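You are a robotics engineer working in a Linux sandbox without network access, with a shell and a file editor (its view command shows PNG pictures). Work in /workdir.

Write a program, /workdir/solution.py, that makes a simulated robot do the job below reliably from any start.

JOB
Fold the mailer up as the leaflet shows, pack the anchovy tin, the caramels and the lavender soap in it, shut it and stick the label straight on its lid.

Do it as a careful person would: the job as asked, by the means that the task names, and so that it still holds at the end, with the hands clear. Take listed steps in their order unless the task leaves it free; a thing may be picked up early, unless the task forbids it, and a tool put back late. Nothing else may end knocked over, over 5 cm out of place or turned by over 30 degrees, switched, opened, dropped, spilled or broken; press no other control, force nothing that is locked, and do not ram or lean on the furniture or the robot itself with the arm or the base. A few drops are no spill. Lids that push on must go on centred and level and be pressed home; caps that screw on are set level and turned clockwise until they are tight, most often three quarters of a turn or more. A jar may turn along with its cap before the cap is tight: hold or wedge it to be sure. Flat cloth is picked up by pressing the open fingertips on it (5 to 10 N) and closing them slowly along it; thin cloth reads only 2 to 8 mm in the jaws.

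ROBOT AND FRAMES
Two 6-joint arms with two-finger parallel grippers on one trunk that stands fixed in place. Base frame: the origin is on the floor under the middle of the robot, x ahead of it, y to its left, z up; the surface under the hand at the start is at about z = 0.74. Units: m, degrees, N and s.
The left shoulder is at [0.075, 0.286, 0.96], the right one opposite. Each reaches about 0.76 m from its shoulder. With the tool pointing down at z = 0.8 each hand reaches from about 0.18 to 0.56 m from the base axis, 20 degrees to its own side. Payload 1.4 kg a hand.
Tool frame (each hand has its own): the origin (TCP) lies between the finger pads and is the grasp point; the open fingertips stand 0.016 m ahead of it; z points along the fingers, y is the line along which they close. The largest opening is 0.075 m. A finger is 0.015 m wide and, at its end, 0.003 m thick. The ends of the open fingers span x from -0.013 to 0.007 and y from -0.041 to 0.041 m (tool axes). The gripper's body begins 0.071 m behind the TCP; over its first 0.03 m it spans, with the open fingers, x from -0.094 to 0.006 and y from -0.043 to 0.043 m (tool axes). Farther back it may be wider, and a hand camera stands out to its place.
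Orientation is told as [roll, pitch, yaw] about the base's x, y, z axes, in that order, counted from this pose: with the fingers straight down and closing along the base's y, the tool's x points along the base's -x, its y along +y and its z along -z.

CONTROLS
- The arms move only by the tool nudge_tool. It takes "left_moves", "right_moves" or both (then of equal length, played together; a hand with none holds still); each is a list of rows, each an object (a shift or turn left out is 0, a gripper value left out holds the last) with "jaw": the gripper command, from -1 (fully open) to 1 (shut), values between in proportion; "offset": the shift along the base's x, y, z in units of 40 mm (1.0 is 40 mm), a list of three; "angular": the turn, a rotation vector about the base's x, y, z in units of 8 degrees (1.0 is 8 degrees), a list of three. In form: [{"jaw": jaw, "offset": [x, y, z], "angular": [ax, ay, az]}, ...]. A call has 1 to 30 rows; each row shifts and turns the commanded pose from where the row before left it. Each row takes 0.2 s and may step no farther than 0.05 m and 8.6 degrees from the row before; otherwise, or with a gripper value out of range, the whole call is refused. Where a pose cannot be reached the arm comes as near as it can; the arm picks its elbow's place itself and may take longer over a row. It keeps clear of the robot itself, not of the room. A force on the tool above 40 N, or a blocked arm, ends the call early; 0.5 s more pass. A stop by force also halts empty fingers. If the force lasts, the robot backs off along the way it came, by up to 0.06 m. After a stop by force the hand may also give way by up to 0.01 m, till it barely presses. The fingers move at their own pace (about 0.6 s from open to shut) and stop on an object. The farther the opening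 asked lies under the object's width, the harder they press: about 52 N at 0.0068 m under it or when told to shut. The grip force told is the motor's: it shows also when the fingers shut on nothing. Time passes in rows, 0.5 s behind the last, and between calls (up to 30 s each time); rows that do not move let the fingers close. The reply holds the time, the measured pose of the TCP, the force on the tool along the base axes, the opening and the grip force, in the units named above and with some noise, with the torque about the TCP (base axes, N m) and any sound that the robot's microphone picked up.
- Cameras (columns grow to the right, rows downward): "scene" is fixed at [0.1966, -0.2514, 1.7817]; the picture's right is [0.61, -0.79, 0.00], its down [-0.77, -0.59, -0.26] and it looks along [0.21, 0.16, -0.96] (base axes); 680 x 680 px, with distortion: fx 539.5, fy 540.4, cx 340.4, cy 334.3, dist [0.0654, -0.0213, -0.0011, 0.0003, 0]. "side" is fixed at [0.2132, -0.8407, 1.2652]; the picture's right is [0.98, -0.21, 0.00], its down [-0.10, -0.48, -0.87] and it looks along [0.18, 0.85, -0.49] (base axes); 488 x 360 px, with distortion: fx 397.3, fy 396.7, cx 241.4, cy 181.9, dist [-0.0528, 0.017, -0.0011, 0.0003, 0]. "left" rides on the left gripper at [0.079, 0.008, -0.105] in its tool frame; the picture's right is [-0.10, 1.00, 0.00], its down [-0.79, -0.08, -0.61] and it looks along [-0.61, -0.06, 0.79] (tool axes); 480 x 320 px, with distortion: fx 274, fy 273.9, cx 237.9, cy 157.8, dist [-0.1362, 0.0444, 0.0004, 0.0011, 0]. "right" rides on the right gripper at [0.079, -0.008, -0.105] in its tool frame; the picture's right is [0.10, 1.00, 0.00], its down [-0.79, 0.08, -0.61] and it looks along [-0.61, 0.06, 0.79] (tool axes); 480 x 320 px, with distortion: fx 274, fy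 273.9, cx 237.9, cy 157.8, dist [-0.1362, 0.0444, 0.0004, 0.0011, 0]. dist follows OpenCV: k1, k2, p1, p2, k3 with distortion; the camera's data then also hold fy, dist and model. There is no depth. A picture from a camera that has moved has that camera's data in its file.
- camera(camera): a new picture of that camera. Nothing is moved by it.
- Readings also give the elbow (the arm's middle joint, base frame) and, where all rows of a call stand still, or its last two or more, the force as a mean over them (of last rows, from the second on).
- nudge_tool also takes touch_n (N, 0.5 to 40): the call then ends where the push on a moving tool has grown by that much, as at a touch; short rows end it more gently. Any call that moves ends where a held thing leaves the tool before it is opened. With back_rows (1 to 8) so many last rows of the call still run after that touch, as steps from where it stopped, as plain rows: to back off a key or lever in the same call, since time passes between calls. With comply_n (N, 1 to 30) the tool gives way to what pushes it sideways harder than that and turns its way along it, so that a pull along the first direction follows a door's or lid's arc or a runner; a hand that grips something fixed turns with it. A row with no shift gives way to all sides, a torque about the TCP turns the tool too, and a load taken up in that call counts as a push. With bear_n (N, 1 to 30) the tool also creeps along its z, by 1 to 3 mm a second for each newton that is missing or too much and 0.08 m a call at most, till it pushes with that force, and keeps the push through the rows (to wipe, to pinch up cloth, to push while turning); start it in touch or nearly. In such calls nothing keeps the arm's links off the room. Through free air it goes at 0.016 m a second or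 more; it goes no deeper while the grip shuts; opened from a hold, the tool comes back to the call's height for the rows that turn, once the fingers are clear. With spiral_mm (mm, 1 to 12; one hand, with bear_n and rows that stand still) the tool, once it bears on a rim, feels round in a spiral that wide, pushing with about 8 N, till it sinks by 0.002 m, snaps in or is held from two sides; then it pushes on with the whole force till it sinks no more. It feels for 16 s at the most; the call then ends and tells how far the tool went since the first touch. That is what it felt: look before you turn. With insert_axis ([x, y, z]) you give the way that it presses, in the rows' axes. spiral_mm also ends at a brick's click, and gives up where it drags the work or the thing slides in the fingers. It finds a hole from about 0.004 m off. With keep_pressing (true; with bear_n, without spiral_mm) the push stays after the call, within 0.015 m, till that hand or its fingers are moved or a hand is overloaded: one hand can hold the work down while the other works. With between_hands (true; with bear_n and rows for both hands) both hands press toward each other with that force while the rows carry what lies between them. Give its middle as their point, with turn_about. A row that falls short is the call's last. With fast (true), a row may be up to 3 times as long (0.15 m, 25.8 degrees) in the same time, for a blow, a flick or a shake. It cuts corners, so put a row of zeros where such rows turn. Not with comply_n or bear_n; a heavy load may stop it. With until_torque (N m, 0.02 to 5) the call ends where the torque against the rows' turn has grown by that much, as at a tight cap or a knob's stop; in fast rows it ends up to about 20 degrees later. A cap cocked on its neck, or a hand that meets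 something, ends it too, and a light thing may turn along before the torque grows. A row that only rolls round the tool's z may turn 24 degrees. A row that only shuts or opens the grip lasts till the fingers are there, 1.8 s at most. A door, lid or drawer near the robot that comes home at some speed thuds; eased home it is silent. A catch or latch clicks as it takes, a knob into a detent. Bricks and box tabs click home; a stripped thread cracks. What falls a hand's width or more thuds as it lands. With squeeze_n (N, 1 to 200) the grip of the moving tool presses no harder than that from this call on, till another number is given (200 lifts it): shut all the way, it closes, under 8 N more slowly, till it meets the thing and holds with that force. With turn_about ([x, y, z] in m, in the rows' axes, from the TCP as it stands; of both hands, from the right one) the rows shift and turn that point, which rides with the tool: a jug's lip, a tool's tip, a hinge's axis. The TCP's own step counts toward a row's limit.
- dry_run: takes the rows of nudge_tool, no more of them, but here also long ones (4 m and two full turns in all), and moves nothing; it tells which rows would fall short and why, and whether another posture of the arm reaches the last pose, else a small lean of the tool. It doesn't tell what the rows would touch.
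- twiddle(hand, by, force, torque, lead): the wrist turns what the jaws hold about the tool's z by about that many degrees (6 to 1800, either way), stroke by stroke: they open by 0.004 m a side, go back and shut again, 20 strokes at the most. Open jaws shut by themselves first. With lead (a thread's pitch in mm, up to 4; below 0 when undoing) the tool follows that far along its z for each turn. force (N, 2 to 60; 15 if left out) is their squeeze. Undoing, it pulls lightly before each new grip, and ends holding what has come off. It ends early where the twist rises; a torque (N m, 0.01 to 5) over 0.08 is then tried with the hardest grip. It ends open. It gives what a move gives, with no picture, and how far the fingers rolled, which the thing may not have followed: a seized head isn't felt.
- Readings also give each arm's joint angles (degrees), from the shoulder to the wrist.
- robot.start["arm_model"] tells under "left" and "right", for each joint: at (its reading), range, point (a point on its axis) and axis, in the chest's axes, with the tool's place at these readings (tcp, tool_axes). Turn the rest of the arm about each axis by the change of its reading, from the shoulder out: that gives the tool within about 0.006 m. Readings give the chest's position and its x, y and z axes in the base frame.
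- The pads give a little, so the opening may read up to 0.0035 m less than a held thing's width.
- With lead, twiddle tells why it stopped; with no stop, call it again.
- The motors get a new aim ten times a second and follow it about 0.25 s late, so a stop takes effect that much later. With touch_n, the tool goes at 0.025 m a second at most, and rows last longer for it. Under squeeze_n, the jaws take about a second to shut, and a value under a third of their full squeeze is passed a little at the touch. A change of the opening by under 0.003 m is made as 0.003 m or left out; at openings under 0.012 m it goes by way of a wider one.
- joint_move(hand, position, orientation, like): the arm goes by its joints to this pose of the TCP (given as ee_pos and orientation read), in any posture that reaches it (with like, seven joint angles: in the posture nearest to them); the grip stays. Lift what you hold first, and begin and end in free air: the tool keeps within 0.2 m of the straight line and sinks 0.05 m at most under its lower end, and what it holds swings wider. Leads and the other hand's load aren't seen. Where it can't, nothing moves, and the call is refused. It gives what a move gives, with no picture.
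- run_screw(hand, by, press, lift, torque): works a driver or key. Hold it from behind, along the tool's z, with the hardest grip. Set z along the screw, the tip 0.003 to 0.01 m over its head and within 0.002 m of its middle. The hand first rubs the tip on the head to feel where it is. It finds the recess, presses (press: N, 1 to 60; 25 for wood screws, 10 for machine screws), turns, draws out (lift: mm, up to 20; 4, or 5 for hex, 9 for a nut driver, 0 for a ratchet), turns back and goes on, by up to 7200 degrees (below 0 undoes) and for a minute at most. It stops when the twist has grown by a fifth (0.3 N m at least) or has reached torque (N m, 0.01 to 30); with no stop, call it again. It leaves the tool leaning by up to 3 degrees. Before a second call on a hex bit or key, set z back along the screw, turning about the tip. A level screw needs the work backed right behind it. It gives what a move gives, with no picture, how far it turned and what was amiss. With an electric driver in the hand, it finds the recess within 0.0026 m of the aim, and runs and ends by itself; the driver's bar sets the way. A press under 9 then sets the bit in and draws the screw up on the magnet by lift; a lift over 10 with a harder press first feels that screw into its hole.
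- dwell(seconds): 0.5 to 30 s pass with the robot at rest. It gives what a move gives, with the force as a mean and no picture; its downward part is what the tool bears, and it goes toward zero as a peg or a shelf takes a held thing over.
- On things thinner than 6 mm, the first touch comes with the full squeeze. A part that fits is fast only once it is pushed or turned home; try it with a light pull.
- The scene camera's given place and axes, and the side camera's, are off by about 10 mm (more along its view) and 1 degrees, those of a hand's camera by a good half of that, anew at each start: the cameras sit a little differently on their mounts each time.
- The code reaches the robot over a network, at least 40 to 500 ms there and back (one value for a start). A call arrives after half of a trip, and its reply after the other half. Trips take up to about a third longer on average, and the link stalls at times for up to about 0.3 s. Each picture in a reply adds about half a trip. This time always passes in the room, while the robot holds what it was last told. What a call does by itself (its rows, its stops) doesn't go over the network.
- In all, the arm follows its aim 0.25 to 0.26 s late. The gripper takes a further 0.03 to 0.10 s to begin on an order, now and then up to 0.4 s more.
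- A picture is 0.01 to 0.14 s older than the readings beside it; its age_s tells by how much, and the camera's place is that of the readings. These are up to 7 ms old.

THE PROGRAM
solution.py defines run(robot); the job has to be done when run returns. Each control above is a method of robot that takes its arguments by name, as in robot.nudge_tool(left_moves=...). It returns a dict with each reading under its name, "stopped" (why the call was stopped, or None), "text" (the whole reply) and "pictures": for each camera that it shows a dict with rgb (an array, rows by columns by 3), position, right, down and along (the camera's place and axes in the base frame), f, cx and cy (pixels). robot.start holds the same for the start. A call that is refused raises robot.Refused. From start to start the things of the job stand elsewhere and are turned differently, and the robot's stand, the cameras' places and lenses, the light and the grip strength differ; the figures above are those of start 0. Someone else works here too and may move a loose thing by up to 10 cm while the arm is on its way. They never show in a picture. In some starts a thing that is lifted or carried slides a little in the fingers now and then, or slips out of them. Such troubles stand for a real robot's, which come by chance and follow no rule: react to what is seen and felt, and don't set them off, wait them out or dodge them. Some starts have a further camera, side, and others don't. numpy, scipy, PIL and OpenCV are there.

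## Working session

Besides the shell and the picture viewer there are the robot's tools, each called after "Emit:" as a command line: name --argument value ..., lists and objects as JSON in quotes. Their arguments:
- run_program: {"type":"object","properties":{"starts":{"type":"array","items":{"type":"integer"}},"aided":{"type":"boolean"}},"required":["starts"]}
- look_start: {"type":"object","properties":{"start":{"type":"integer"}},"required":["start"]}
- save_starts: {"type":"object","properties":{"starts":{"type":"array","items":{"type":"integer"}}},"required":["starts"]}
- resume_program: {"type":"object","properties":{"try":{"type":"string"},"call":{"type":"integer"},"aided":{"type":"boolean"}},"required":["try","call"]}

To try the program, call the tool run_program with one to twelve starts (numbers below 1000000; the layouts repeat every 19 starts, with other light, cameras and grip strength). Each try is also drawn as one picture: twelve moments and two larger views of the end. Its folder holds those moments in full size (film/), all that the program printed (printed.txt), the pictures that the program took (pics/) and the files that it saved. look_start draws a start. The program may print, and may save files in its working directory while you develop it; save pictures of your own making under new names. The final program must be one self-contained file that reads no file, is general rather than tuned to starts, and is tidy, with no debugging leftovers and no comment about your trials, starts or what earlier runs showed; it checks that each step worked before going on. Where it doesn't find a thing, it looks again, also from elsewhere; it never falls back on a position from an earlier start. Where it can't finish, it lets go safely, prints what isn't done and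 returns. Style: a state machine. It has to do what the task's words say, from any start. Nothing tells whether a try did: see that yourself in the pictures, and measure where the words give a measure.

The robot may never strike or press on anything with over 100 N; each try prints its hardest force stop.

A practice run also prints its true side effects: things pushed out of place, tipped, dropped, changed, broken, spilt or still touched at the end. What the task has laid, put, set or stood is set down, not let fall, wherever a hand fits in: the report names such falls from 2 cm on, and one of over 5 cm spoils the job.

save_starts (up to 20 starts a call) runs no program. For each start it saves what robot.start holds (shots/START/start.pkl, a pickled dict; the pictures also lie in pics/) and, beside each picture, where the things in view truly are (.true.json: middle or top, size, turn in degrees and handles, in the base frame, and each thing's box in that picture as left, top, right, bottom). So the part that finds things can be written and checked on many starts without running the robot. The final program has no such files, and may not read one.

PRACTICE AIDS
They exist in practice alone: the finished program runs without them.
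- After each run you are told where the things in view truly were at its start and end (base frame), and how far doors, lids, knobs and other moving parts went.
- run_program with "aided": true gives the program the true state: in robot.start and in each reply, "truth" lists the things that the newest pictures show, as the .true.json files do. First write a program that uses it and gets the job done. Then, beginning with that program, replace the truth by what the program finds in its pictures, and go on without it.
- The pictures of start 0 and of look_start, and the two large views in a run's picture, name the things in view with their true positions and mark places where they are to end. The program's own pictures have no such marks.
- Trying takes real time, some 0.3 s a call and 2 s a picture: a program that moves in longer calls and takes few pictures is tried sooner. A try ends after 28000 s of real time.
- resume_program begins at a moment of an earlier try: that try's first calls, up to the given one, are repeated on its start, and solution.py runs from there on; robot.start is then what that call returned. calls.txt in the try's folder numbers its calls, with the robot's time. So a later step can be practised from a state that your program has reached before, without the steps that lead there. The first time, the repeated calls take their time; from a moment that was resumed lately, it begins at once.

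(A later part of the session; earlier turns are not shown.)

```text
truly, at the end (base frame, m): label middle [0.402, -0.008, 0.804], turned -88.0 degrees; label feeder middle [0.462, -0.214, 0.777], turned -75.0 degrees; mailer left wall top middle [0.399, 0.105, 0.804], turned to 92.8 degrees (shut 90.0, open 0.0); mailer right wall top middle [0.403, -0.085, 0.804], turned to 92.9 degrees (shut 90.0, open 0.0); mailer left outer wall middle [0.399, 0.108, 0.773], turned to 89.6 degrees (shut 90.0, open 0.0); mailer right outer wall middle [0.403, -0.089, 0.773], turned to 89.6 degrees (shut 90.0, open 0.0); mailer left lid wing middle [0.4, 0.097, 0.779], turned to 89.0 degrees (shut 90.0, open 0.0); mailer left inner wall middle [0.399, 0.101, 0.773], turned to 86.5 degrees (shut 90.0, open 0.0); mailer right lid wing middle [0.403, -0.077, 0.779], turned to 89.0 degrees (shut 90.0, open 0.0); mailer right inner wall middle [0.403, -0.081, 0.773], turned to 86.4 degrees (shut 90.0, open 0.0); mailer lid middle [0.401, 0.01, 0.802], turned to 91.3 degrees (shut 90.0, open 0.0); mailer front wall middle [0.342, 0.009, 0.773], turned to 89.4 degrees (shut 90.0, open 0.0); mailer tuck flap middle [0.345, 0.009, 0.772], turned to 88.3 degrees (shut 90.0, open 0.0); mailer back wall middle [0.459, 0.011, 0.773], turned to 91.0 degrees (shut 90.0, open 0.0)
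truly, parts that move: mailer left inner wall turns from 90 (shut) to 0 (open) degrees: -0 at the start, -0 to 107.4 on the way, 86.5 at the end; mailer right inner wall turns from 90 (shut) to 0 (open) degrees: -0 at the start, -0 to 109.1 on the way, 86.4 at the end; mailer left wall top turns from 90 (shut) to 0 (open) degrees: -0 at the start, -0.1 to 99.9 on the way, 92.8 at the end; mailer left front ear turns from 90 (shut) to 0 (open) degrees: 0 at the start, -28 to 141.7 on the way, 89.5 at the end; mailer right wall top turns from 90 (shut) to 0 (open) degrees: -0 at the start, -2.7 to 98.1 on the way, 92.9 at the end; mailer left outer wall turns from 90 (shut) to 0 (open) degrees: 0 at the start, -0.1 to 90.4 on the way, 89.6 at the end; mailer left back ear turns from 90 (shut) to 0 (open) degrees: 0 at the start, -39 to 142.3 on the way, 90 at the end; mailer front wall turns from 90 (shut) to 0 (open) degrees: -0 at the start, -0.1 to 147.1 on the way, 89.4 at the end
256 s: crease the front and back walls
387 s: raise the back wall
452 s: stand the back wall up
607 s: stand the front wall up
680 s: stand the back wall up
747 s: stand the front wall up
820 s: fold the right front ear in
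889 s: fold the left front ear in
1021 s: fold the right back ear in
1147 s: fold the left back ear in
1216 s: raise the right side
While working (raise the right side): stopped in row 5 (left hand): the force on the tool passed its limit at 50 N (the readings are from after the stop); the commanded pose is now the measured one
1286 s: raise the right side
1342 s: roll the right side in
1532 s: raise the left side
1610 s: roll the left side in
1687 s: pack the anchovy tin
1730 s: pack the caramels
1778 s: pack the lavender soap
While working (pack the lavender soap): the lavender soap doesn't follow the fingers
1995 s: pack the lavender soap
2085 s: draw the goods off the walls
2085 s: fold the right wing in
2167 s: fold the left wing in
2306 s: crease the tuck flap
2368 s: shut the lid
2473 s: stick the label on
While finishing: can't multiply sequence by non-int of type 'numpy.bool'

start 312: the program ran to its end; ended at 1861 s after 1242 calls; force stops 0; side effects: none; picture: runs/106_start312/film.png
truly, at the start (base frame, m): mailer middle [0.411, 0.067, 0.741], turned -118.0 degrees; anchovy tin middle [0.375, 0.447, 0.749], turned -127.0 degrees; mailer inside top [0.414, 0.065, 0.743], turned -118.0 degrees; caramels middle [0.614, 0.415, 0.749], turned 38.0 degrees; lavender soap middle [0.337, -0.286, 0.749], turned 137.0 degrees; label middle [0.565, -0.228, 0.815], turned -103.0 degrees; mailer right front ear middle [0.275, 0.001, 0.741], turned to -0.0 degrees (shut 90.0, open 0.0); mailer right wall top middle [0.334, -0.079, 0.741], turned to 0.0 degrees (shut 90.0, open 0.0); mailer right inner wall middle [0.318, -0.109, 0.741], turned to 0.0 degrees (shut 90.0, open 0.0); mailer right outer wall middle [0.35, -0.048, 0.741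], turned to -0.0 degrees (shut 90.0, open 0.0); mailer left front ear middle [0.388, 0.216, 0.741], turned to -0.0 degrees (shut 90.0, open 0.0); mailer front wall middle [0.331, 0.109, 0.741], turned to 0.0 degrees (shut 90.0, open 0.0); mailer right back ear middle [0.433, -0.082, 0.741], turned to 0.0 degrees (shut 90.0, open 0.0); mailer left outer wall middle [0.471, 0.182, 0.741], turned to -0.0 degrees (shut 90.0, open 0.0); mailer left wall top middle [0.488, 0.213, 0.741], turned to 0.0 degrees (shut 90.0, open 0.0); mailer left inner wall middle [0.504, 0.243, 0.741], turned to 0.0 degrees (shut 90.0, open 0.0)
truly, at the end (base frame, m): label middle [0.395, 0.028, 0.804], turned -94.0 degrees; mailer right wall top middle [0.389, -0.046, 0.804], turned to 92.5 degrees (shut 90.0, open 0.0); mailer left wall top middle [0.406, 0.143, 0.804], turned to 93.5 degrees (shut 90.0, open 0.0); mailer right outer wall middle [0.388, -0.05, 0.773], turned to 89.6 degrees (shut 90.0, open 0.0); mailer left outer wall middle [0.406, 0.147, 0.773], turned to 89.6 degrees (shut 90.0, open 0.0); mailer right lid wing middle [0.39, -0.038, 0.779], turned to 89.3 degrees (shut 90.0, open 0.0); mailer right inner wall middle [0.389, -0.042, 0.773], turned to 86.8 degrees (shut 90.0, open 0.0); mailer left inner wall middle [0.405, 0.14, 0.773], turned to 85.8 degrees (shut 90.0, open 0.0); mailer left lid wing middle [0.406, 0.135, 0.779], turned to 91.3 degrees (shut 90.0, open 0.0); mailer front wall middle [0.338, 0.054, 0.773], turned to 89.4 degrees (shut 90.0, open 0.0); mailer lid middle [0.398, 0.049, 0.802], turned to 91.4 degrees (shut 90.0, open 0.0); mailer tuck flap middle [0.341, 0.054, 0.772], turned to 88.2 degrees (shut 90.0, open 0.0); label feeder middle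 [0.602, -0.236, 0.777], turned -103.0 degrees; mailer back wall middle [0.455, 0.043, 0.773], turned to 91.0 degrees (shut 90.0, open 0.0)
truly, parts that move: mailer right front ear turns from 90 (shut) to 0 (open) degrees: -0 at the start, -27.9 to 142.1 on the way, 89.5 at the end; mailer right wall top turns from 90 (shut) to 0 (open) degrees: 0 at the start, 0 to 99.3 on the way, 92.5 at the end; mailer right inner wall turns from 90 (shut) to 0 (open) degrees: 0 at the start, 0 to 109.5 on the way, 86.8 at the end; mailer right outer wall turns from 90 (shut) to 0 (open) degrees: -0 at the start, -0 to 90.4 on the way, 89.6 at the end; mailer left front ear turns from 90 (shut) to 0 (open) degrees: -0 at the start, -27.9 to 143.4 on the way, 89.5 at the end; mailer front wall turns from 90 (shut) to 0 (open) degrees: 0 at the start, -0.1 to 146.5 on the way, 89.4 at the end; mailer right back ear turns from 90 (shut) to 0 (open) degrees: 0 at the start, -32.5 to 138 on the way, 89.5 at the end; mailer left outer wall turns from 90 (shut) to 0 (open) degrees: -0 at the start, -0 to 90.4 on the way, 89.6 at the end
190 s: crease the front and back walls
323 s: raise the back wall
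382 s: stand the back wall up
449 s: stand the front wall up
522 s: fold the right front ear in
702 s: fold the left front ear in
766 s: fold the right back ear in
884 s: fold the left back ear in
948 s: raise the right side
1027 s: roll the right side in
1160 s: raise the left side
1236 s: roll the left side in
1314 s: pack the anchovy tin
1352 s: pack the caramels
1395 s: pack the lavender soap
1449 s: draw the goods off the walls
1449 s: fold the right wing in
1525 s: fold the left wing in
1593 s: crease the tuck flap
1655 s: shut the lid
1754 s: stick the label on
While finishing: can't multiply sequence by non-int of type 'numpy.bool'

start 313: the program ran to its end; ended at 2003 s after 1210 calls; force stops 0; side effects: none; picture: runs/106_start313/film.png
truly, at the start (base frame, m): mailer middle [0.382, 0.047, 0.741], turned -116.0 degrees; anchovy tin middle [0.397, 0.31, 0.749], turned 29.0 degrees; mailer inside top [0.385, 0.045, 0.743], turned -116.0 degrees; caramels middle [0.633, 0.18, 0.749], turned 17.0 degrees; lavender soap middle [0.362, -0.424, 0.749], turned 20.0 degrees; label middle [0.63, -0.281, 0.815], turned -65.0 degrees; mailer right inner wall middle [0.295, -0.132, 0.741], turned to 0.0 degrees (shut 90.0, open 0.0); mailer right wall top middle [0.31, -0.101, 0.741], turned to 0.0 degrees (shut 90.0, open 0.0); mailer right back ear middle [0.409, -0.101, 0.741], turned to 0.0 degrees (shut 90.0, open 0.0); mailer right outer wall middle [0.325, -0.07, 0.741], turned to -0.0 degrees (shut 90.0, open 0.0); mailer right lid wing middle [0.496, -0.131, 0.741], turned to 0.0 degrees (shut 90.0, open 0.0); mailer right front ear middle [0.249, -0.023, 0.741], turned to -0.0 degrees (shut 90.0, open 0.0); mailer back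 wall middle [0.463, 0.008, 0.741], turned to -0.0 degrees (shut 90.0, open 0.0); mailer lid middle [0.543, -0.031, 0.741], turned to -0.0 degrees (shut 90.0, open 0.0); mailer front wall middle [0.301, 0.086, 0.741], turned to 0.0 degrees (shut 90.0, open 0.0); mailer left front ear middle [0.354, 0.195, 0.741], turned to -0.0 degrees (shut 90.0, open 0.0)
truly, at the end (base frame, m): label middle [0.356, -0.042, 0.804], turned -99.0 degrees; mailer right wall top middle [0.34, -0.112, 0.804], turned to 93.0 degrees (shut 90.0, open 0.0); mailer left wall top middle [0.375, 0.075, 0.804], turned to 93.6 degrees (shut 90.0, open 0.0); mailer right outer wall middle [0.339, -0.116, 0.773], turned to 89.6 degrees (shut 90.0, open 0.0); mailer left outer wall middle [0.375, 0.078, 0.773], turned to 89.6 degrees (shut 90.0, open 0.0); mailer right lid wing middle [0.342, -0.104, 0.779], turned to 90.9 degrees (shut 90.0, open 0.0); mailer right inner wall middle [0.34, -0.109, 0.773], turned to 86.4 degrees (shut 90.0, open 0.0); mailer left lid wing middle [0.374, 0.067, 0.779], turned to 89.3 degrees (shut 90.0, open 0.0); mailer left inner wall middle [0.374, 0.071, 0.773], turned to 85.8 degrees (shut 90.0, open 0.0); mailer front wall middle [0.299, -0.008, 0.773], turned to 89.3 degrees (shut 90.0, open 0.0); mailer lid middle [0.358, -0.019, 0.802], turned to 91.2 degrees (shut 90.0, open 0.0); mailer tuck flap middle [0.302, -0.008, 0.772], turned to 88.3 degrees (shut 90.0, open 0.0); mailer back wall middle [0.415, -0.03, 0.773], turned to 91.1 degrees (shut 90.0, open 0.0); label feeder middle [0.664, -0.266, 0.777], turned -65.0 degrees
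truly, parts that move: mailer right inner wall turns from 90 (shut) to 0 (open) degrees: 0 at the start, 0 to 109.7 on the way, 86.4 at the end; mailer right wall top turns from 90 (shut) to 0 (open) degrees: 0 at the start, 0 to 99.3 on the way, 93 at the end; mailer right back ear turns from 90 (shut) to 0 (open) degrees: 0 at the start, -28.9 to 140 on the way, 89.5 at the end; mailer right outer wall turns from 90 (shut) to 0 (open) degrees: -0 at the start, -0 to 90.4 on the way, 89.6 at the end; mailer right lid wing turns from 90 (shut) to 0 (open) degrees: 0 at the start, 0 to 152.9 on the way, 90.9 at the end; mailer right front ear turns from 90 (shut) to 0 (open) degrees: -0 at the start, -28.5 to 142.2 on the way, 89.5 at the end; mailer back wall turns from 90 (shut) to 0 (open) degrees: -0 at the start, -0 to 100.5 on the way, 91.1 at the end; mailer lid turns from 90 (shut) to 0 (open) degrees: -0 at the start, -15 to 91.2 on the way, 91.2 at the end
93 s: crease the front and back walls
262 s: raise the back wall
330 s: stand the back wall up
506 s: stand the front wall up
576 s: stand the back wall up
644 s: fold the right front ear in
717 s: fold the left front ear in
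788 s: fold the right back ear in
911 s: fold the left back ear in
979 s: raise the right side
1063 s: roll the right side in
1202 s: raise the left side
1286 s: roll the left side in
1370 s: pack the anchovy tin
1415 s: pack the caramels
1488 s: pack the lavender soap
1534 s: draw the goods off the walls
1534 s: fold the right wing in
1618 s: fold the left wing in
1692 s: fold the left wing in
1766 s: crease the tuck flap
1832 s: shut the lid
1889 s: stick the label on
While finishing: can't multiply sequence by non-int of type 'numpy.bool'

start 314: the program ran to its end; ended at 2304 s after 1356 calls; force stops 0; side effects: none; picture: runs/106_start314/film.png
truly, at the start (base frame, m): mailer middle [0.378, 0.157, 0.741], turned -87.0 degrees; anchovy tin middle [0.54, 0.411, 0.749], turned -138.0 degrees; mailer inside top [0.382, 0.158, 0.743], turned -87.0 degrees; caramels middle [0.525, 0.599, 0.749], turned 34.0 degrees; lavender soap middle [0.454, -0.16, 0.749], turned 96.0 degrees; label middle [0.571, -0.074, 0.815], turned -104.0 degrees; mailer left inner wall middle [0.366, 0.356, 0.741], turned to 0.0 degrees (shut 90.0, open 0.0); mailer left wall top middle [0.368, 0.322, 0.741], turned to 0.0 degrees (shut 90.0, open 0.0); mailer left front ear middle [0.282, 0.273, 0.741], turned to -0.0 degrees (shut 90.0, open 0.0); mailer right inner wall middle [0.39, -0.041, 0.741], turned to 0.0 degrees (shut 90.0, open 0.0); mailer left outer wall middle [0.37, 0.287, 0.741], turned to -0.0 degrees (shut 90.0, open 0.0); mailer right wall top middle [0.388, -0.007, 0.741], turned to 0.0 degrees (shut 90.0, open 0.0); mailer left back ear middle [0.46, 0.284, 0.741], turned to 0.0 degrees (shut 90.0, open 0.0)
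truly, at the end (base frame, m): mailer middle [0.393, -0.095, 0.741], turned -83.0 degrees; label middle [0.393, -0.116, 0.804], turned -82.0 degrees; mailer left wall top middle [0.382, -0.001, 0.804], turned to 93.1 degrees (shut 90.0, open 0.0); mailer right wall top middle [0.404, -0.19, 0.804], turned to 92.9 degrees (shut 90.0, open 0.0); mailer left outer wall middle [0.381, 0.003, 0.773], turned to 89.6 degrees (shut 90.0, open 0.0); mailer left inner wall middle [0.382, -0.005, 0.773], turned to 86.2 degrees (shut 90.0, open 0.0); mailer left lid wing middle [0.384, -0.01, 0.779], turned to 92.4 degrees (shut 90.0, open 0.0); mailer right outer wall middle [0.405, -0.193, 0.773], turned to 89.6 degrees (shut 90.0, open 0.0); mailer right inner wall middle [0.404, -0.186, 0.773], turned to 86.4 degrees (shut 90.0, open 0.0); mailer right lid wing middle [0.404, -0.181, 0.779], turned to 90.5 degrees (shut 90.0, open 0.0); mailer front wall middle [0.334, -0.102, 0.773], turned to 89.4 degrees (shut 90.0, open 0.0); mailer tuck flap middle [0.337, -0.102, 0.772], turned to 88.2 degrees (shut 90.0, open 0.0); mailer lid middle [0.394, -0.095, 0.802], turned to 91.4 degrees (shut 90.0, open 0.0); mailer back wall middle [0.451, -0.088, 0.773], turned to 90.9 degrees (shut 90.0, open 0.0); label feeder middle [0.607, -0.083, 0.777], turned -104.0 degrees
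truly, parts that move: mailer left inner wall turns from 90 (shut) to 0 (open) degrees: 0 at the start, -0.1 to 107.7 on the way, 86.2 at the end; mailer left wall top turns from 90 (shut) to 0 (open) degrees: 0 at the start, 0 to 98.3 on the way, 93.1 at the end; mailer left front ear turns from 90 (shut) to 0 (open) degrees: -0 at the start, -33.9 to 142 on the way, 89.5 at the end; mailer right inner wall turns from 90 (shut) to 0 (open) degrees: 0 at the start, 0 to 109.9 on the way, 86.4 at the end; mailer left outer wall turns from 90 (shut) to 0 (open) degrees: -0 at the start, -0 to 90.4 on the way, 89.6 at the end; mailer right wall top turns from 90 (shut) to 0 (open) degrees: 0 at the start, -0.1 to 97.5 on the way, 92.9 at the end; mailer left back ear turns from 90 (shut) to 0 (open) degrees: 0 at the start, -29 to 140.3 on the way, 90 at the end; mailer front wall turns from 90 (shut) to 0 (open) degrees: 0 at the start, -0.3 to 148.4 on the way, 89.4 at the end
349 s: crease the front and back walls
491 s: raise the back wall
787 s: stand the back wall up
861 s: stand the front wall up
941 s: fold the right front ear in
1018 s: fold the left front ear in
1095 s: fold the right back ear in
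1171 s: fold the left back ear in
1248 s: raise the right side
1334 s: roll the right side in
1484 s: raise the left side
1572 s: roll the left side in
1660 s: pack the anchovy tin
1709 s: pack the caramels
While working (pack the caramels): the caramels has moved
1734 s: pack the caramels
1783 s: pack the lavender soap
1835 s: draw the goods off the walls
1835 s: fold the right wing in
1930 s: fold the left wing in
2008 s: crease the tuck flap
2077 s: shut the lid
2179 s: stick the label on
While finishing: can't multiply sequence by non-int of type 'numpy.bool'

start 315: the program ran to its end; ended at 3389 s after 2250 calls; force stops 0; side effects: none; picture: runs/106_start315/film.png
truly, at the start (base frame, m): mailer middle [0.373, 0.103, 0.741], turned -38.0 degrees; anchovy tin middle [0.471, 0.585, 0.749], turned -140.0 degrees; mailer inside top [0.376, 0.106, 0.743], turned -38.0 degrees; caramels middle [0.285, 0.364, 0.749], turned 105.0 degrees; lavender soap middle [0.427, -0.344, 0.749], turned -38.0 degrees; label middle [0.627, -0.211, 0.815], turned -119.0 degrees; mailer left back ear middle [0.332, 0.248, 0.741], turned to 0.0 degrees (shut 90.0, open 0.0); mailer left outer wall middle [0.27, 0.183, 0.741], turned to -0.0 degrees (shut 90.0, open 0.0); mailer left wall top middle [0.243, 0.204, 0.741], turned to 0.0 degrees (shut 90.0, open 0.0); mailer left inner wall middle [0.216, 0.225, 0.741], turned to 0.0 degrees (shut 90.0, open 0.0); mailer left lid wing middle [0.396, 0.313, 0.741], turned to 0.0 degrees (shut 90.0, open 0.0); mailer back wall middle [0.429, 0.175, 0.741], turned to -0.0 degrees (shut 90.0, open 0.0); mailer left front ear middle [0.223, 0.107, 0.741], turned to -0.0 degrees (shut 90.0, open 0.0);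 mailer lid middle [0.483, 0.245, 0.741], turned to -0.0 degrees (shut 90.0, open 0.0); mailer front wall middle [0.318, 0.032, 0.741], turned to 0.0 degrees (shut 90.0, open 0.0); mailer tuck flap middle [0.535, 0.313, 0.741], turned to -0.0 degrees (shut 90.0, open 0.0)
truly, at the end (base frame, m): mailer middle [0.344, 0.017, 0.741], turned -117.0 degrees; anchovy tin middle [0.366, 0.078, 0.752], turned 152.0 degrees; caramels middle [0.343, 0.014, 0.752], turned -27.0 degrees; lavender soap middle [0.307, -0.042, 0.752], turned -27.0 degrees; label middle [0.347, -0.004, 0.838], turned -117.0 degrees; mailer right wall top middle [0.301, -0.068, 0.804], turned to 91.9 degrees (shut 90.0, open 0.0); mailer right lid wing middle [0.302, -0.06, 0.818], turned to 88.8 degrees (shut 90.0, open 0.0); mailer right outer wall middle [0.3, -0.071, 0.773], turned to 89.6 degrees (shut 90.0, open 0.0); mailer left lid wing middle [0.381, 0.096, 0.818], turned to 89.7 degrees (shut 90.0, open 0.0); mailer right inner wall middle [0.303, -0.065, 0.773], turned to 87.4 degrees (shut 90.0, open 0.0); mailer left wall top middle [0.388, 0.101, 0.804], turned to 92.6 degrees (shut 90.0, open 0.0); mailer tuck flap middle [0.289, 0.045, 0.856], turned to 60.9 degrees (shut 90.0, open 0.0); mailer left outer wall middle [0.389, 0.104, 0.773], turned to 89.6 degrees (shut 90.0, open 0.0); mailer front wall middle [0.292, 0.043, 0.773], turned to 90.2 degrees (shut 90.0, open 0.0); mailer lid middle [0.353, 0.012, 0.837], turned to 54.6 degrees (shut 90.0, open 0.0); mailer back wall middle [0.396, -0.01, 0.773], turned to 91.2 degrees (shut 90.0, open 0.0)
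truly, parts that move: mailer left back ear turns from 90 (shut) to 0 (open) degrees: 0 at the start, -22.3 to 139.1 on the way, 89.5 at the end; mailer left outer wall turns from 90 (shut) to 0 (open) degrees: -0 at the start, -0 to 90.4 on the way, 89.6 at the end; mailer left wall top turns from 90 (shut) to 0 (open) degrees: 0 at the start, 0 to 98.1 on the way, 92.6 at the end; mailer left inner wall turns from 90 (shut) to 0 (open) degrees: 0 at the start, 0 to 107.7 on the way, 86.7 at the end; mailer left lid wing turns from 90 (shut) to 0 (open) degrees: 0 at the start, -7.2 to 154.5 on the way, 89.7 at the end; mailer back wall turns from 90 (shut) to 0 (open) degrees: -0 at the start, -0 to 100.6 on the way, 91.2 at the end; mailer left front ear turns from 90 (shut) to 0 (open) degrees: -0 at the start, -29.1 to 143.8 on the way, 89.5 at the end; mailer lid turns from 90 (shut) to 0 (open) degrees: -0 at the start, -15.6 to 87 on the way, 54.6 at the end
259 s: crease the front and back walls
385 s: raise the back wall
446 s: stand the back wall up
517 s: stand the front wall up
590 s: fold the right front ear in
660 s: fold the left front ear in
729 s: fold the right back ear in
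798 s: fold the left back ear in
867 s: raise the right side
947 s: roll the right side in
1083 s: raise the left side
1162 s: roll the left side in
1241 s: pack the anchovy tin
1282 s: pack the caramels
1331 s: pack the lavender soap
1376 s: draw the goods off the walls
1376 s: fold the right wing in
1457 s: fold the left wing in
1572 s: crease the tuck flap
1632 s: shut the lid
1691 s: stick the label on
While working (stick the label on): the mailer has moved
1852 s: stick the label on
While working (stick the label on): the mailer has moved
1956 s: stick the label on
While working (stick the label on): the mailer has moved
2054 s: stick the label on
While working (stick the label on): the mailer has moved
2160 s: stick the label on
While working (stick the label on): the mailer has moved
2217 s: stick the label on
While working (stick the label on): the label isn't on the lid
2458 s: stick the label on
While working (stick the label on): the label isn't on the lid
While arranging (stick the label on): the mailer can't be seen
While arranging (stick the label on): the mailer can't be seen
2812 s: stick the label on
While working (stick the label on): the label isn't on the lid
3066 s: stick the label on
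While working (stick the label on): the mailer has moved
3128 s: stick the label on
While working (stick the label on): the mailer has moved
3197 s: stick the label on
While working (stick the label on): the mailer has moved
3282 s: stick the label on
While working (stick the label on): the label isn't on the lid
Not done: stick the label on
```

```bash
cd /workdir/runs/106_start315; ls film; ls pics | wc -l; awk '$2>=1625 && $2<=1860' calls.txt | awk '{printf "%s:%s:%s  ", $1,$2,substr($4,1,3)}'; ls pics | sort -n | awk -F_ '{print $1}' | uniq | tail -1
```

```text
00_0s.png
01_2409s.png
02_2711s.png
03_2899s.png
04_3003s.png
05_3056s.png
06_3128s.png
07_3197s.png
08_3258s.png
09_3286s.png
10_3323s.png
11_3389s.png
1574
1051:1625.8:nud  1052:1626.7:joi  1053:1631.7:nud  1054:1631.9:cam  1055:1632.2:cam  1056:1632.6:cam  1057:1632.9:cam  1058:1635.3:joi  1059:1640.7:nud  1060:1640.9:cam  1061:1641.3:cam  1062:1641.6:cam  1063:1643.0:nud  1064:1644.1:nud  1065:1645.2:nud  1066:1646.8:nud  1067:1648.3:nud  1068:1649.8:nud  1069:1651.8:nud  1070:1653.3:nud  1071:1654.8:nud  1072:1656.3:nud  1073:1657.8:nud  1074:1658.9:nud  1075:1660.2:nud  1076:1662.2:nud  1077:1663.7:nud  1078:1665.2:nud  1079:1666.8:nud  1080:1682.5:dwe  1081:1684.0:nud  1082:1685.5:nud  1083:1687.0:nud  1084:1687.9:joi  1085:1690.8:nud  1086:1691.1:cam  1087:1691.4:cam  1088:1691.7:cam  1089:1692.0:cam  1090:1697.0:joi  1091:1700.2:nud  1092:1701.1:joi  1093:1705.0:nud  1094:1705.2:cam  1095:1705.5:cam  1096:1708.2:nud  1097:1709.3:nud  1098:1710.5:nud  1099:1711.6:nud  1100:1714.5:nud  1101:1719.4:nud  1102:1719.6:cam  1103:1719.9:cam  1104:1720.2:cam  1105:1720.6:cam  1106:1721.7:joi  1107:1725.2:nud  1108:1725.4:cam  1109:1725.8:cam  1110:1726.1:cam  1111:1728.7:nud  1112:1729.8:nud  1113:1730.9:nud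  1114:1733.4:nud  1115:1735.9:nud  1116:1737.8:nud  1117:1740.7:nud  1118:1743.5:nud  1119:1745.4:nud  1120:1745.6:cam  1121:1745.9:cam  1122:1746.2:cam  1123:1746.6:cam  1124:1748.2:joi  1125:1752.3:nud  1126:1752.5:cam  1127:1752.8:cam  1128:1753.2:cam  1129:1754.4:cam  1130:1754.7:cam  1131:1755.0:cam  1132:1755.3:cam  1133:1758.4:nud  1134:1759.8:nud  1135:1761.9:nud  1136:1763.2:nud  1137:1764.3:nud  1138:1765.2:joi  1139:1767.7:nud  1140:1768.7:joi  1141:1771.6:nud  1142:1771.8:cam  1143:1772.1:cam  1144:1772.5:cam  1145:1772.8:cam  1146:1779.3:joi  1147:1782.9:nud  1148:1783.8:joi  1149:1787.1:nud  1150:1787.3:cam  1151:1787.7:cam  1152:1788.0:cam  1153:1790.6:nud  1154:1794.2:nud  1155:1795.5:nud  1156:1795.7:cam  1157:1796.0:cam  1158:1799.1:nud  1159:1800.4:nud  1160:1801.7:nud  1161:1803.0:nud  1162:1804.3:nud  1163:1804.6:cam  1164:1804.9:cam  1165:1806.8:nud  1166:1808.3:nud  1167:1808.5:cam  1168:1808.9:cam  1169:1809.2:cam  1170:1809.5:cam  1171:1811.8:nud  1172:1812.7:joi  1173:1815.0:nud  1174:1816.0:nud  1175:1816.9:joi  1176:1819.2:nud  1177:1819.4:cam  1178:1819.8:cam  1179:1820.1:cam  1180:1822.9:nud  1181:1824.6:nud  1182:1826.1:nud  1183:1827.4:nud  1184:1828.7:nud  1185:1830.0:nud  1186:1830.2:cam  1187:1830.6:cam  1188:1833.8:nud  1189:1835.1:nud  1190:1836.4:nud  1191:1836.6:cam  1192:1837.0:cam  1193:1839.0:nud  1194:1840.5:nud  1195:1840.7:cam  1196:1841.0:cam  1197:1841.4:cam  1198:1841.7:cam  1199:1843.8:nud  1200:1844.7:joi  1201:1847.2:nud  1202:1848.1:nud  1203:1849.0:joi  1204:1851.6:nud  1205:1852.5:joi  1206:1855.8:nud  1207:1856.0:cam  1208:1856.4:cam  1209:1856.7:cam  1210:1857.0:cam  1211:1858.8:joi  2285
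```

View /workdir/runs/106_start315/film.png

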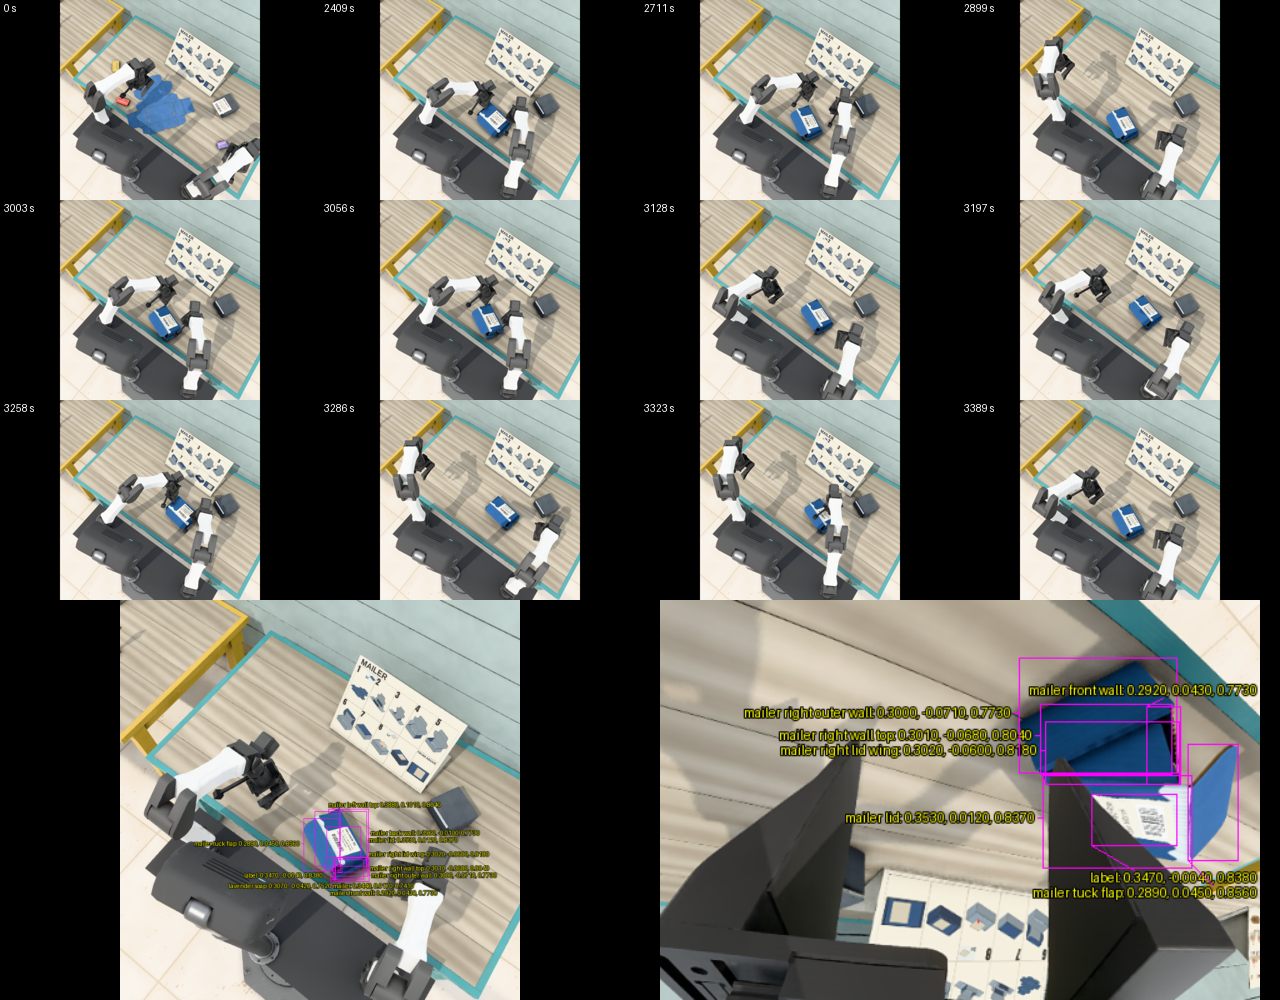

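View /workdir/runs/106_start311/film.png

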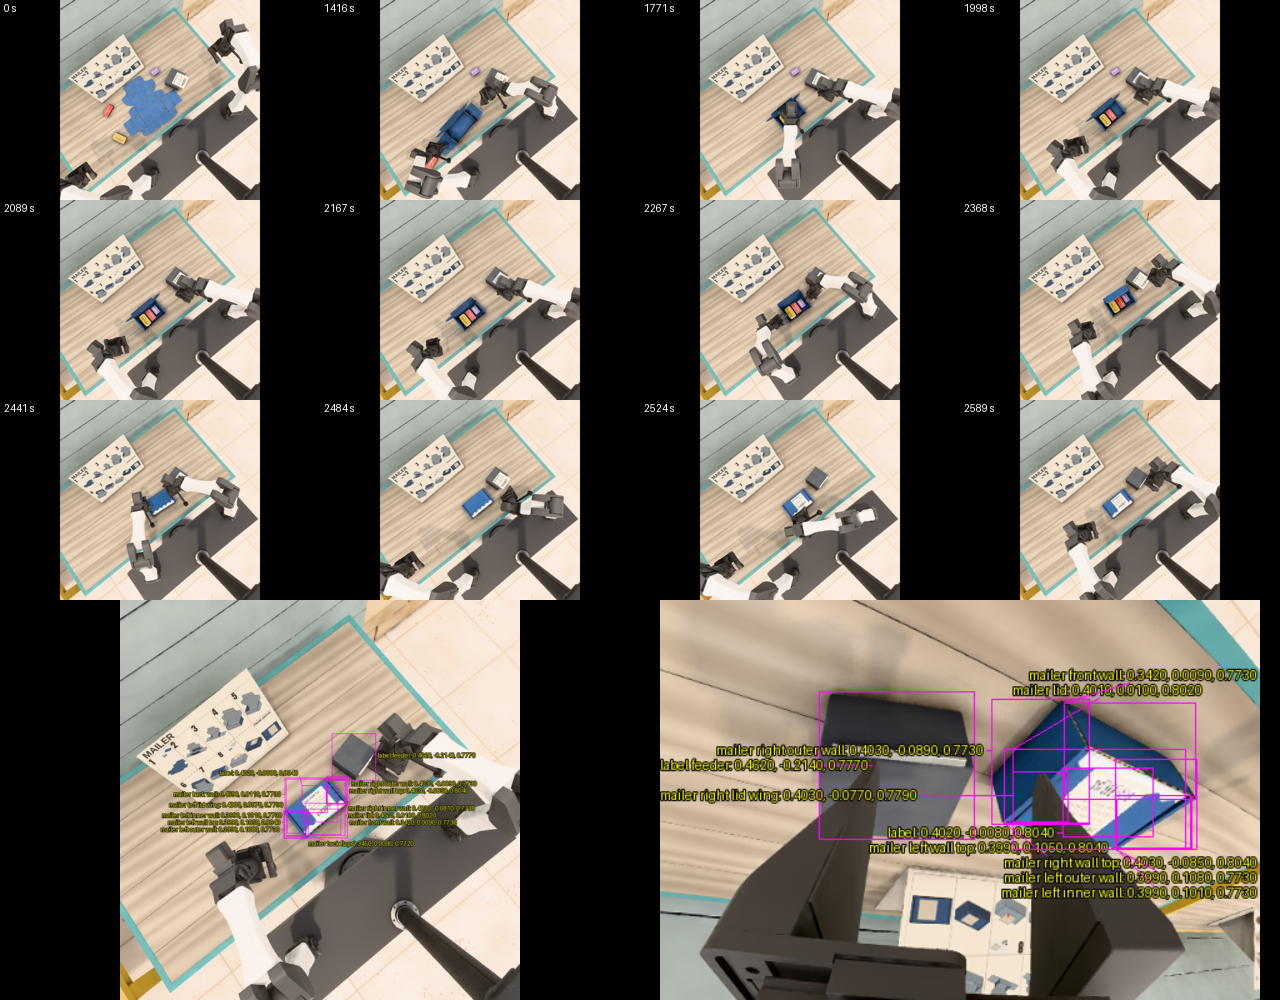

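```bash
cd /workdir; cat src/g_lid.py
```

```text
# ---------------------------------------------------------------- the lid and the label

LID_TOP = 0.0657
SHUT_LID = {"lid": 91.2, "tuck": 88.0, "left wing": 92.0, "right wing": 92.0}
LABEL_PLACE = frame([0.0, -0.02, LID_TOP])  # as the leaflet shows it from above


def across(tilt, lean=30.0):
    """Axes of the right tool with its jaws across the lid's edge."""
    return aim(0, tilt, 0) @ DOWN @ aim(90, 0, lean)


class Closer(Packer):
    """The moves that shut the mailer and label it."""

    peeled = labelled = askew = False

    def fold_wing(self, hand, fold):
        s, wing, helper = SIDE[hand], hand + " wing", OTHER[hand]
        swings = [(48, -6, -32), (46, -2, -31), (40, 39, -30)]

        def station(a):
            lid = self.angles["lid"] + np.interp(a, [0, 18, 45, 90, 155], [0, 11, 8, 2, -5])
            T = folded({**self.angles, wing: a, "lid": lid})[wing]
            R = sided(hand, *[np.interp(a, [0, 75, 155], k) for k in zip(*swings)])
            return tip_at(place(T, [0.176, s * 0.129, -0.005]), R), T[:3, 2], np.zeros(3)

        self.hold_side(helper, 14, -0.015)
        self.approach(hand, shifted(station(self.angles[wing] - 18)[0], [0, 0.04 * s, 0.01]), 0.12, SHUT)
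        self.go(hand, station(self.angles[wing] - 18)[0], step=0.012, rest=1, free=True)
        self.hands.settle(hand)
        force = self.swing(hand, wing, fold, station, 2.0, most=4.5, step=10, gain=100)
        self.set_crease(hand, wing, station, min(force, 1.5))
        self.leave(hand, -0.012 * station(self.angles[wing])[1], 0.06)
        self.let_go(helper)

    def crease_tuck(self, fold):
        """Pinch the tuck flap and turn it forward about its crease, while the lid is bent back."""
        def pinched(lid, tuck, depth=0.25):
            T = folded({**self.angles, "lid": lid, "tuck": tuck})["tuck"]
            return tip_at(place(T, [depth, 0.0, CARD / 2]), across(self.angles["back"] - 90 + lid + tuck, 34))

        def bend(*stops):
            for last, stop in zip(stops, stops[1:]):
                marks = np.linspace(last, stop, 7)[1:]
                self.angles.update(lid=stop[0], tuck=stop[1])
                self.follow({"right": [pinched(*m[:2]) for m in marks]}, pushes={"right": [m[2] * AHEAD for m in marks]})
                self.trace(f"bent {stop}", "right")

        self.hold_side("left", 14, -0.015)
        self.approach("right", shifted(pinched(self.angles["lid"], self.angles["tuck"], 0.257), -0.1 * LEFT), 0.15, jaws_at(0.04))
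        lid, tuck = self.angles["lid"], self.angles["tuck"]
        self.go("right", pinched(lid, tuck), step=0.012, rest=1, free=True)
        self.hands.settle("right")
        self.hands.grip("right", SHUT, squeeze_n=30)
        self.trace(f"pinched {self.hands['right'].opening}", "right")
        bend((lid, tuck, 0), *[stop for stop in ((-3, 28, 2.2), (-10, 66, 3.0)) if stop[1] > tuck + 10], (-22, fold, 3.4))
        self.hands.wait(8)
        self.folds["tuck"] = fold
        bend((-22, fold, 3.4), (-8, 78, 1.2), (2, 58, -0.5))
        self.hands.grip("right", jaws_at(0.03), squeeze_n=200)
        self.go("right", pinched(0, 58, 0.305), step=0.015)
        self.let_go("left")

    def shut_lid(self, tuck):
        """Lead the open right fingertips, one on the tuck flap and one behind the lid.

        The flap is bent no farther than it takes to get it in: its spring holds the lid shut.
        """
        # For each stop: the angles of the lid and the flap; how far (mm) from their crease the one tip lies on the
        # flap, and the other down the lid and off it; and the push (N) down the lid and into it.
        stops = [[0, 44, 38, -26, 16, 0, 0], [2, 63, 36, -14, 16, 1.2, 0], [6, 80, 35, -2, 14, 2.8, -0.3], [9, 96, 34, 12, 7, 3.7, -0.5],
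                 [12, tuck - 8, 34, 22, 0, 4, -0.3], [30, tuck - 6, 34, 24, 0, 3.6, 2.0], [45, tuck - 5, 34, 26, 0, 2.8, 2.2],
                 [56, tuck, 34, 27, 0, 2.5, 2.2], [69, tuck, 33, 27, 0, 2, 2.4], [73, 75, 27, 26, 0, 0.5, 3],
                 [81, 25, 22, 25, 0, 0, 3.5], [91, -8, 22, 24, 0, 0, 7]]

        def station(stop):
            panels = folded({**self.angles, "lid": stop[0], "tuck": stop[1]})
            lead = place(panels["tuck"], [0.2368 + stop[2] / 1000, 0.015, 0])
            trail = place(panels["lid"], [0.2368 - stop[3] / 1000, 0.015, -stop[4] / 1000])
            R = across(np.degrees(np.arctan2(trail[2] - lead[2], trail[0] - lead[0])))
            return tip_at((lead + trail) / 2, R), jaws_at(length(lead - trail)), panels["lid"][:3, :3] @ [-stop[5], 0, stop[6]]

        if self.angles["lid"] > 70:
            stops[:-2] = [[60, *stops[-2][1:5], 0, 0]]
        elif self.angles["lid"] > 20:
            stops = [[max(stop[0], self.angles["lid"]), *stop[1:]] for stop in stops]
        first, jaw, _ = station(stops[0])
        self.approach("right", first, 0.205, jaw)
        self.hands.settle("right")
        for last, stop in zip(stops, stops[1:]):
            poses, jaws, pushes = zip(*[station(k) for k in np.linspace(last, stop, 5)[1:]])
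            self.angles.update(lid=stop[0], tuck=max(stop[1], 90))
            self.follow({"right": poses}, {"right": jaws}, {"right": pushes}, squeeze_n=20)
            self.trace(f"forked {stop[:5]} {self.hands['right'].opening}", "right")
        for force in (7, 13, 19):
            self.press("right", -force * UP, 4)
            proud = self.hands["right"].tip[2] - place(self.hands["right"].goal, TIP)[2]
            self.trace(f"pressed {force}", "right")
            if proud < 0.006:
                self.hands.wait(15)
                self.square |= set(SHUT_LID)
                self.angles.update(SHUT_LID)
                break
        self.let_go("right", 0.05)

    def check_lid(self):
        """The pictures don't tell a shut lid from one that is nearly shut, but they do show one that has sprung open."""
        self.measure(("lid",), 0, 96)
        if self.angles["lid"] < 70:
            self.square -= set(SHUT_LID)
        else:
            self.angles.update(SHUT_LID)

    def at_feeder(self, tilt, lean):
        """Poses before the free end of the label, on the way to it, on it, and as it comes off."""
        return [self.sight.pose("feeder") @ tip_at([x, 0, z], across(tilt + more, lean))
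                for x, z, more in ((-0.075, 0.078, 0), (-0.06, 0.076, 0), (-0.032, 0.073, 0), (-0.034, 0.095, 0), (-0.03, 0.125, 0), (-0.03, 0.165, 5))]

    def label_grip(self):
        """The tilt and the lean with which the right hand has room at the feeder."""
        if not self.peeled:
            router = Router(self.hands, "right", self.solids("feeder", *GOODS), 0.03)
            self.pinch = max(((tilt, lean) for tilt in (50, 45, 56, 40, 35, 30, 25) for lean in (-15, -30, 0, 15)),
                             key=lambda way: min(0.015, router.room(self.at_feeder(*way)).min()))
        return self.pinch

    @property
    def peeling(self):
        """The poses at the feeder that are yet to come."""
        return [] if self.peeled else self.at_feeder(*self.pinch)[:3]

    def peel_label(self, tilt, lean):
        """Pinch the free end of the label and draw it off the feeder."""
        aimed = self.at_feeder(tilt, lean)[0]
        self.travel("right", aimed, 0.11, jaws_at(0.03))
        self.take_views(["right", "scene"])
        seen, poses = self.locate("feeder", 0.001), self.at_feeder(tilt, lean)
        if not seen or length((poses[0] - aimed)[:3, 3]) > 0.012:
            raise Moved("the label feeder has moved")
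        self.hands.go("right", *poses[1:3], step=0.006, rest=1, free=True)
        self.hands.settle("right")
        self.hands.grip("right", SHUT, squeeze_n=20)
        self.trace(f"pinched {self.hands['right'].opening}", "right")
        self.hands.go("right", *poses[3:], step=0.005, rest=1)
        self.take_views()
        left = agreement(self.fit(["feeder"], {})[2], "feeder")[1]
        self.trace(f"peeled {left}", "right")
        self.expect(left < 0.5, "the label has stayed on the feeder")
        self.peeled = True
        self.loads["right"] = place(inverse(tip_at([0, 0, 0], across(90, lean))), [[x, y, 0] for x in (0.03, 0.07) for y in (-0.04, 0.04)])

    def lay_label(self, lean):
        """Set the far edge of the label on the lid, and lower the rest about it."""
        tilt = np.interp(lean, [-30, -15], [45, 55])

        def arc(a):
            return LABEL_PLACE @ tip_at([0.041 - 0.073 * np.cos(np.radians(a)), 0, 0.073 * np.sin(np.radians(a))], across(tilt, lean))

        self.approach("right", shifted(arc(97 - tilt), 0.025 * UP), 0.16)
        self.go("right", shifted(arc(97 - tilt), 0.008 * UP), step=0.008, rest=1, free=True)
        self.hands.settle("right")
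        self.follow({"right": [arc(a) for a in np.linspace(97 - tilt, 22, 8)]}, rest=1)
        self.follow({"right": [arc(a) for a in np.linspace(22, 3, 8)]}, pushes={"right": -1.5 * UP}, rest=1)
        self.loads.pop("right", None)
        self.go("right", shifted(arc(3), [0.004, 0, 0.006]), step=0.002, jaw=jaws_at(0.014), squeeze_n=200, rest=2)
        self.go("right", shifted(arc(3), [-0.012, 0, 0.008]), step=0.002, rest=2)
        self.go("right", shifted(arc(3), [-0.035, 0, 0.012]), step=0.003, rest=2)
        self.go("right", LABEL_PLACE @ tip_at([-0.06, 0, 0.06], across(35, max(lean, -20))), rest=1, free=True)

    def dab_label(self, where=LABEL_PLACE):
        """Press the label on all over with the open fingertips, from its far edge to its near one."""
        def at(x, z):
            return where @ tip_at([x, 0, z], aim(0, 12, 0), SPINE)

        self.approach("right", at(0.036, 0.03), 0.11, jaws_at(0.022))
        for opening in (0.022, 0.066):
            self.go("right", at(0.036, 0.012), jaw=jaws_at(opening), rest=2)
            for x in np.linspace(0.039, -0.041, 8):
                self.follow({"right": [at(x, z) for z in (0.008, 0.003, 0, 0, 0, 0, 0.002, 0.008)]},
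                            pushes={"right": [-force * UP for force in (0, 0, 3, 8, 8, 8, 0, 0)]})
        self.go("right", at(-0.041, 0.055))

    def find_label(self):
        """The local pose of the label, if it lies on the lid."""
        self.look(0.006)
        self.sight.suppose("label", self.box @ shifted(LABEL_PLACE, 0.001 * UP))
        where = inverse(self.box) @ self.sight.pose("label") if self.locate("label", 0.004) else None
        del self.sight.heights["label"]
        return where if where is not None and length(where[:2, 3]) < 0.06 else None

    def stick_label(self, tilt, lean):
        self.stand_aside("left")
        if not self.peeled:
            self.peel_label(tilt, lean)
        where = None if "right" in self.loads else self.find_label()
        if where is None:
            self.lay_label(lean)
            where = self.find_label()
        self.dab_label(LABEL_PLACE if where is None else frame([*where[:2, 3], LID_TOP], rz(wrap(heading(where), 90))))
        self.park("right")
        where = self.find_label()
        self.expect(where is not None, "the label isn't on the lid")
        self.labelled, self.askew = True, abs(wrap(heading(where), 90)) > 6
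```

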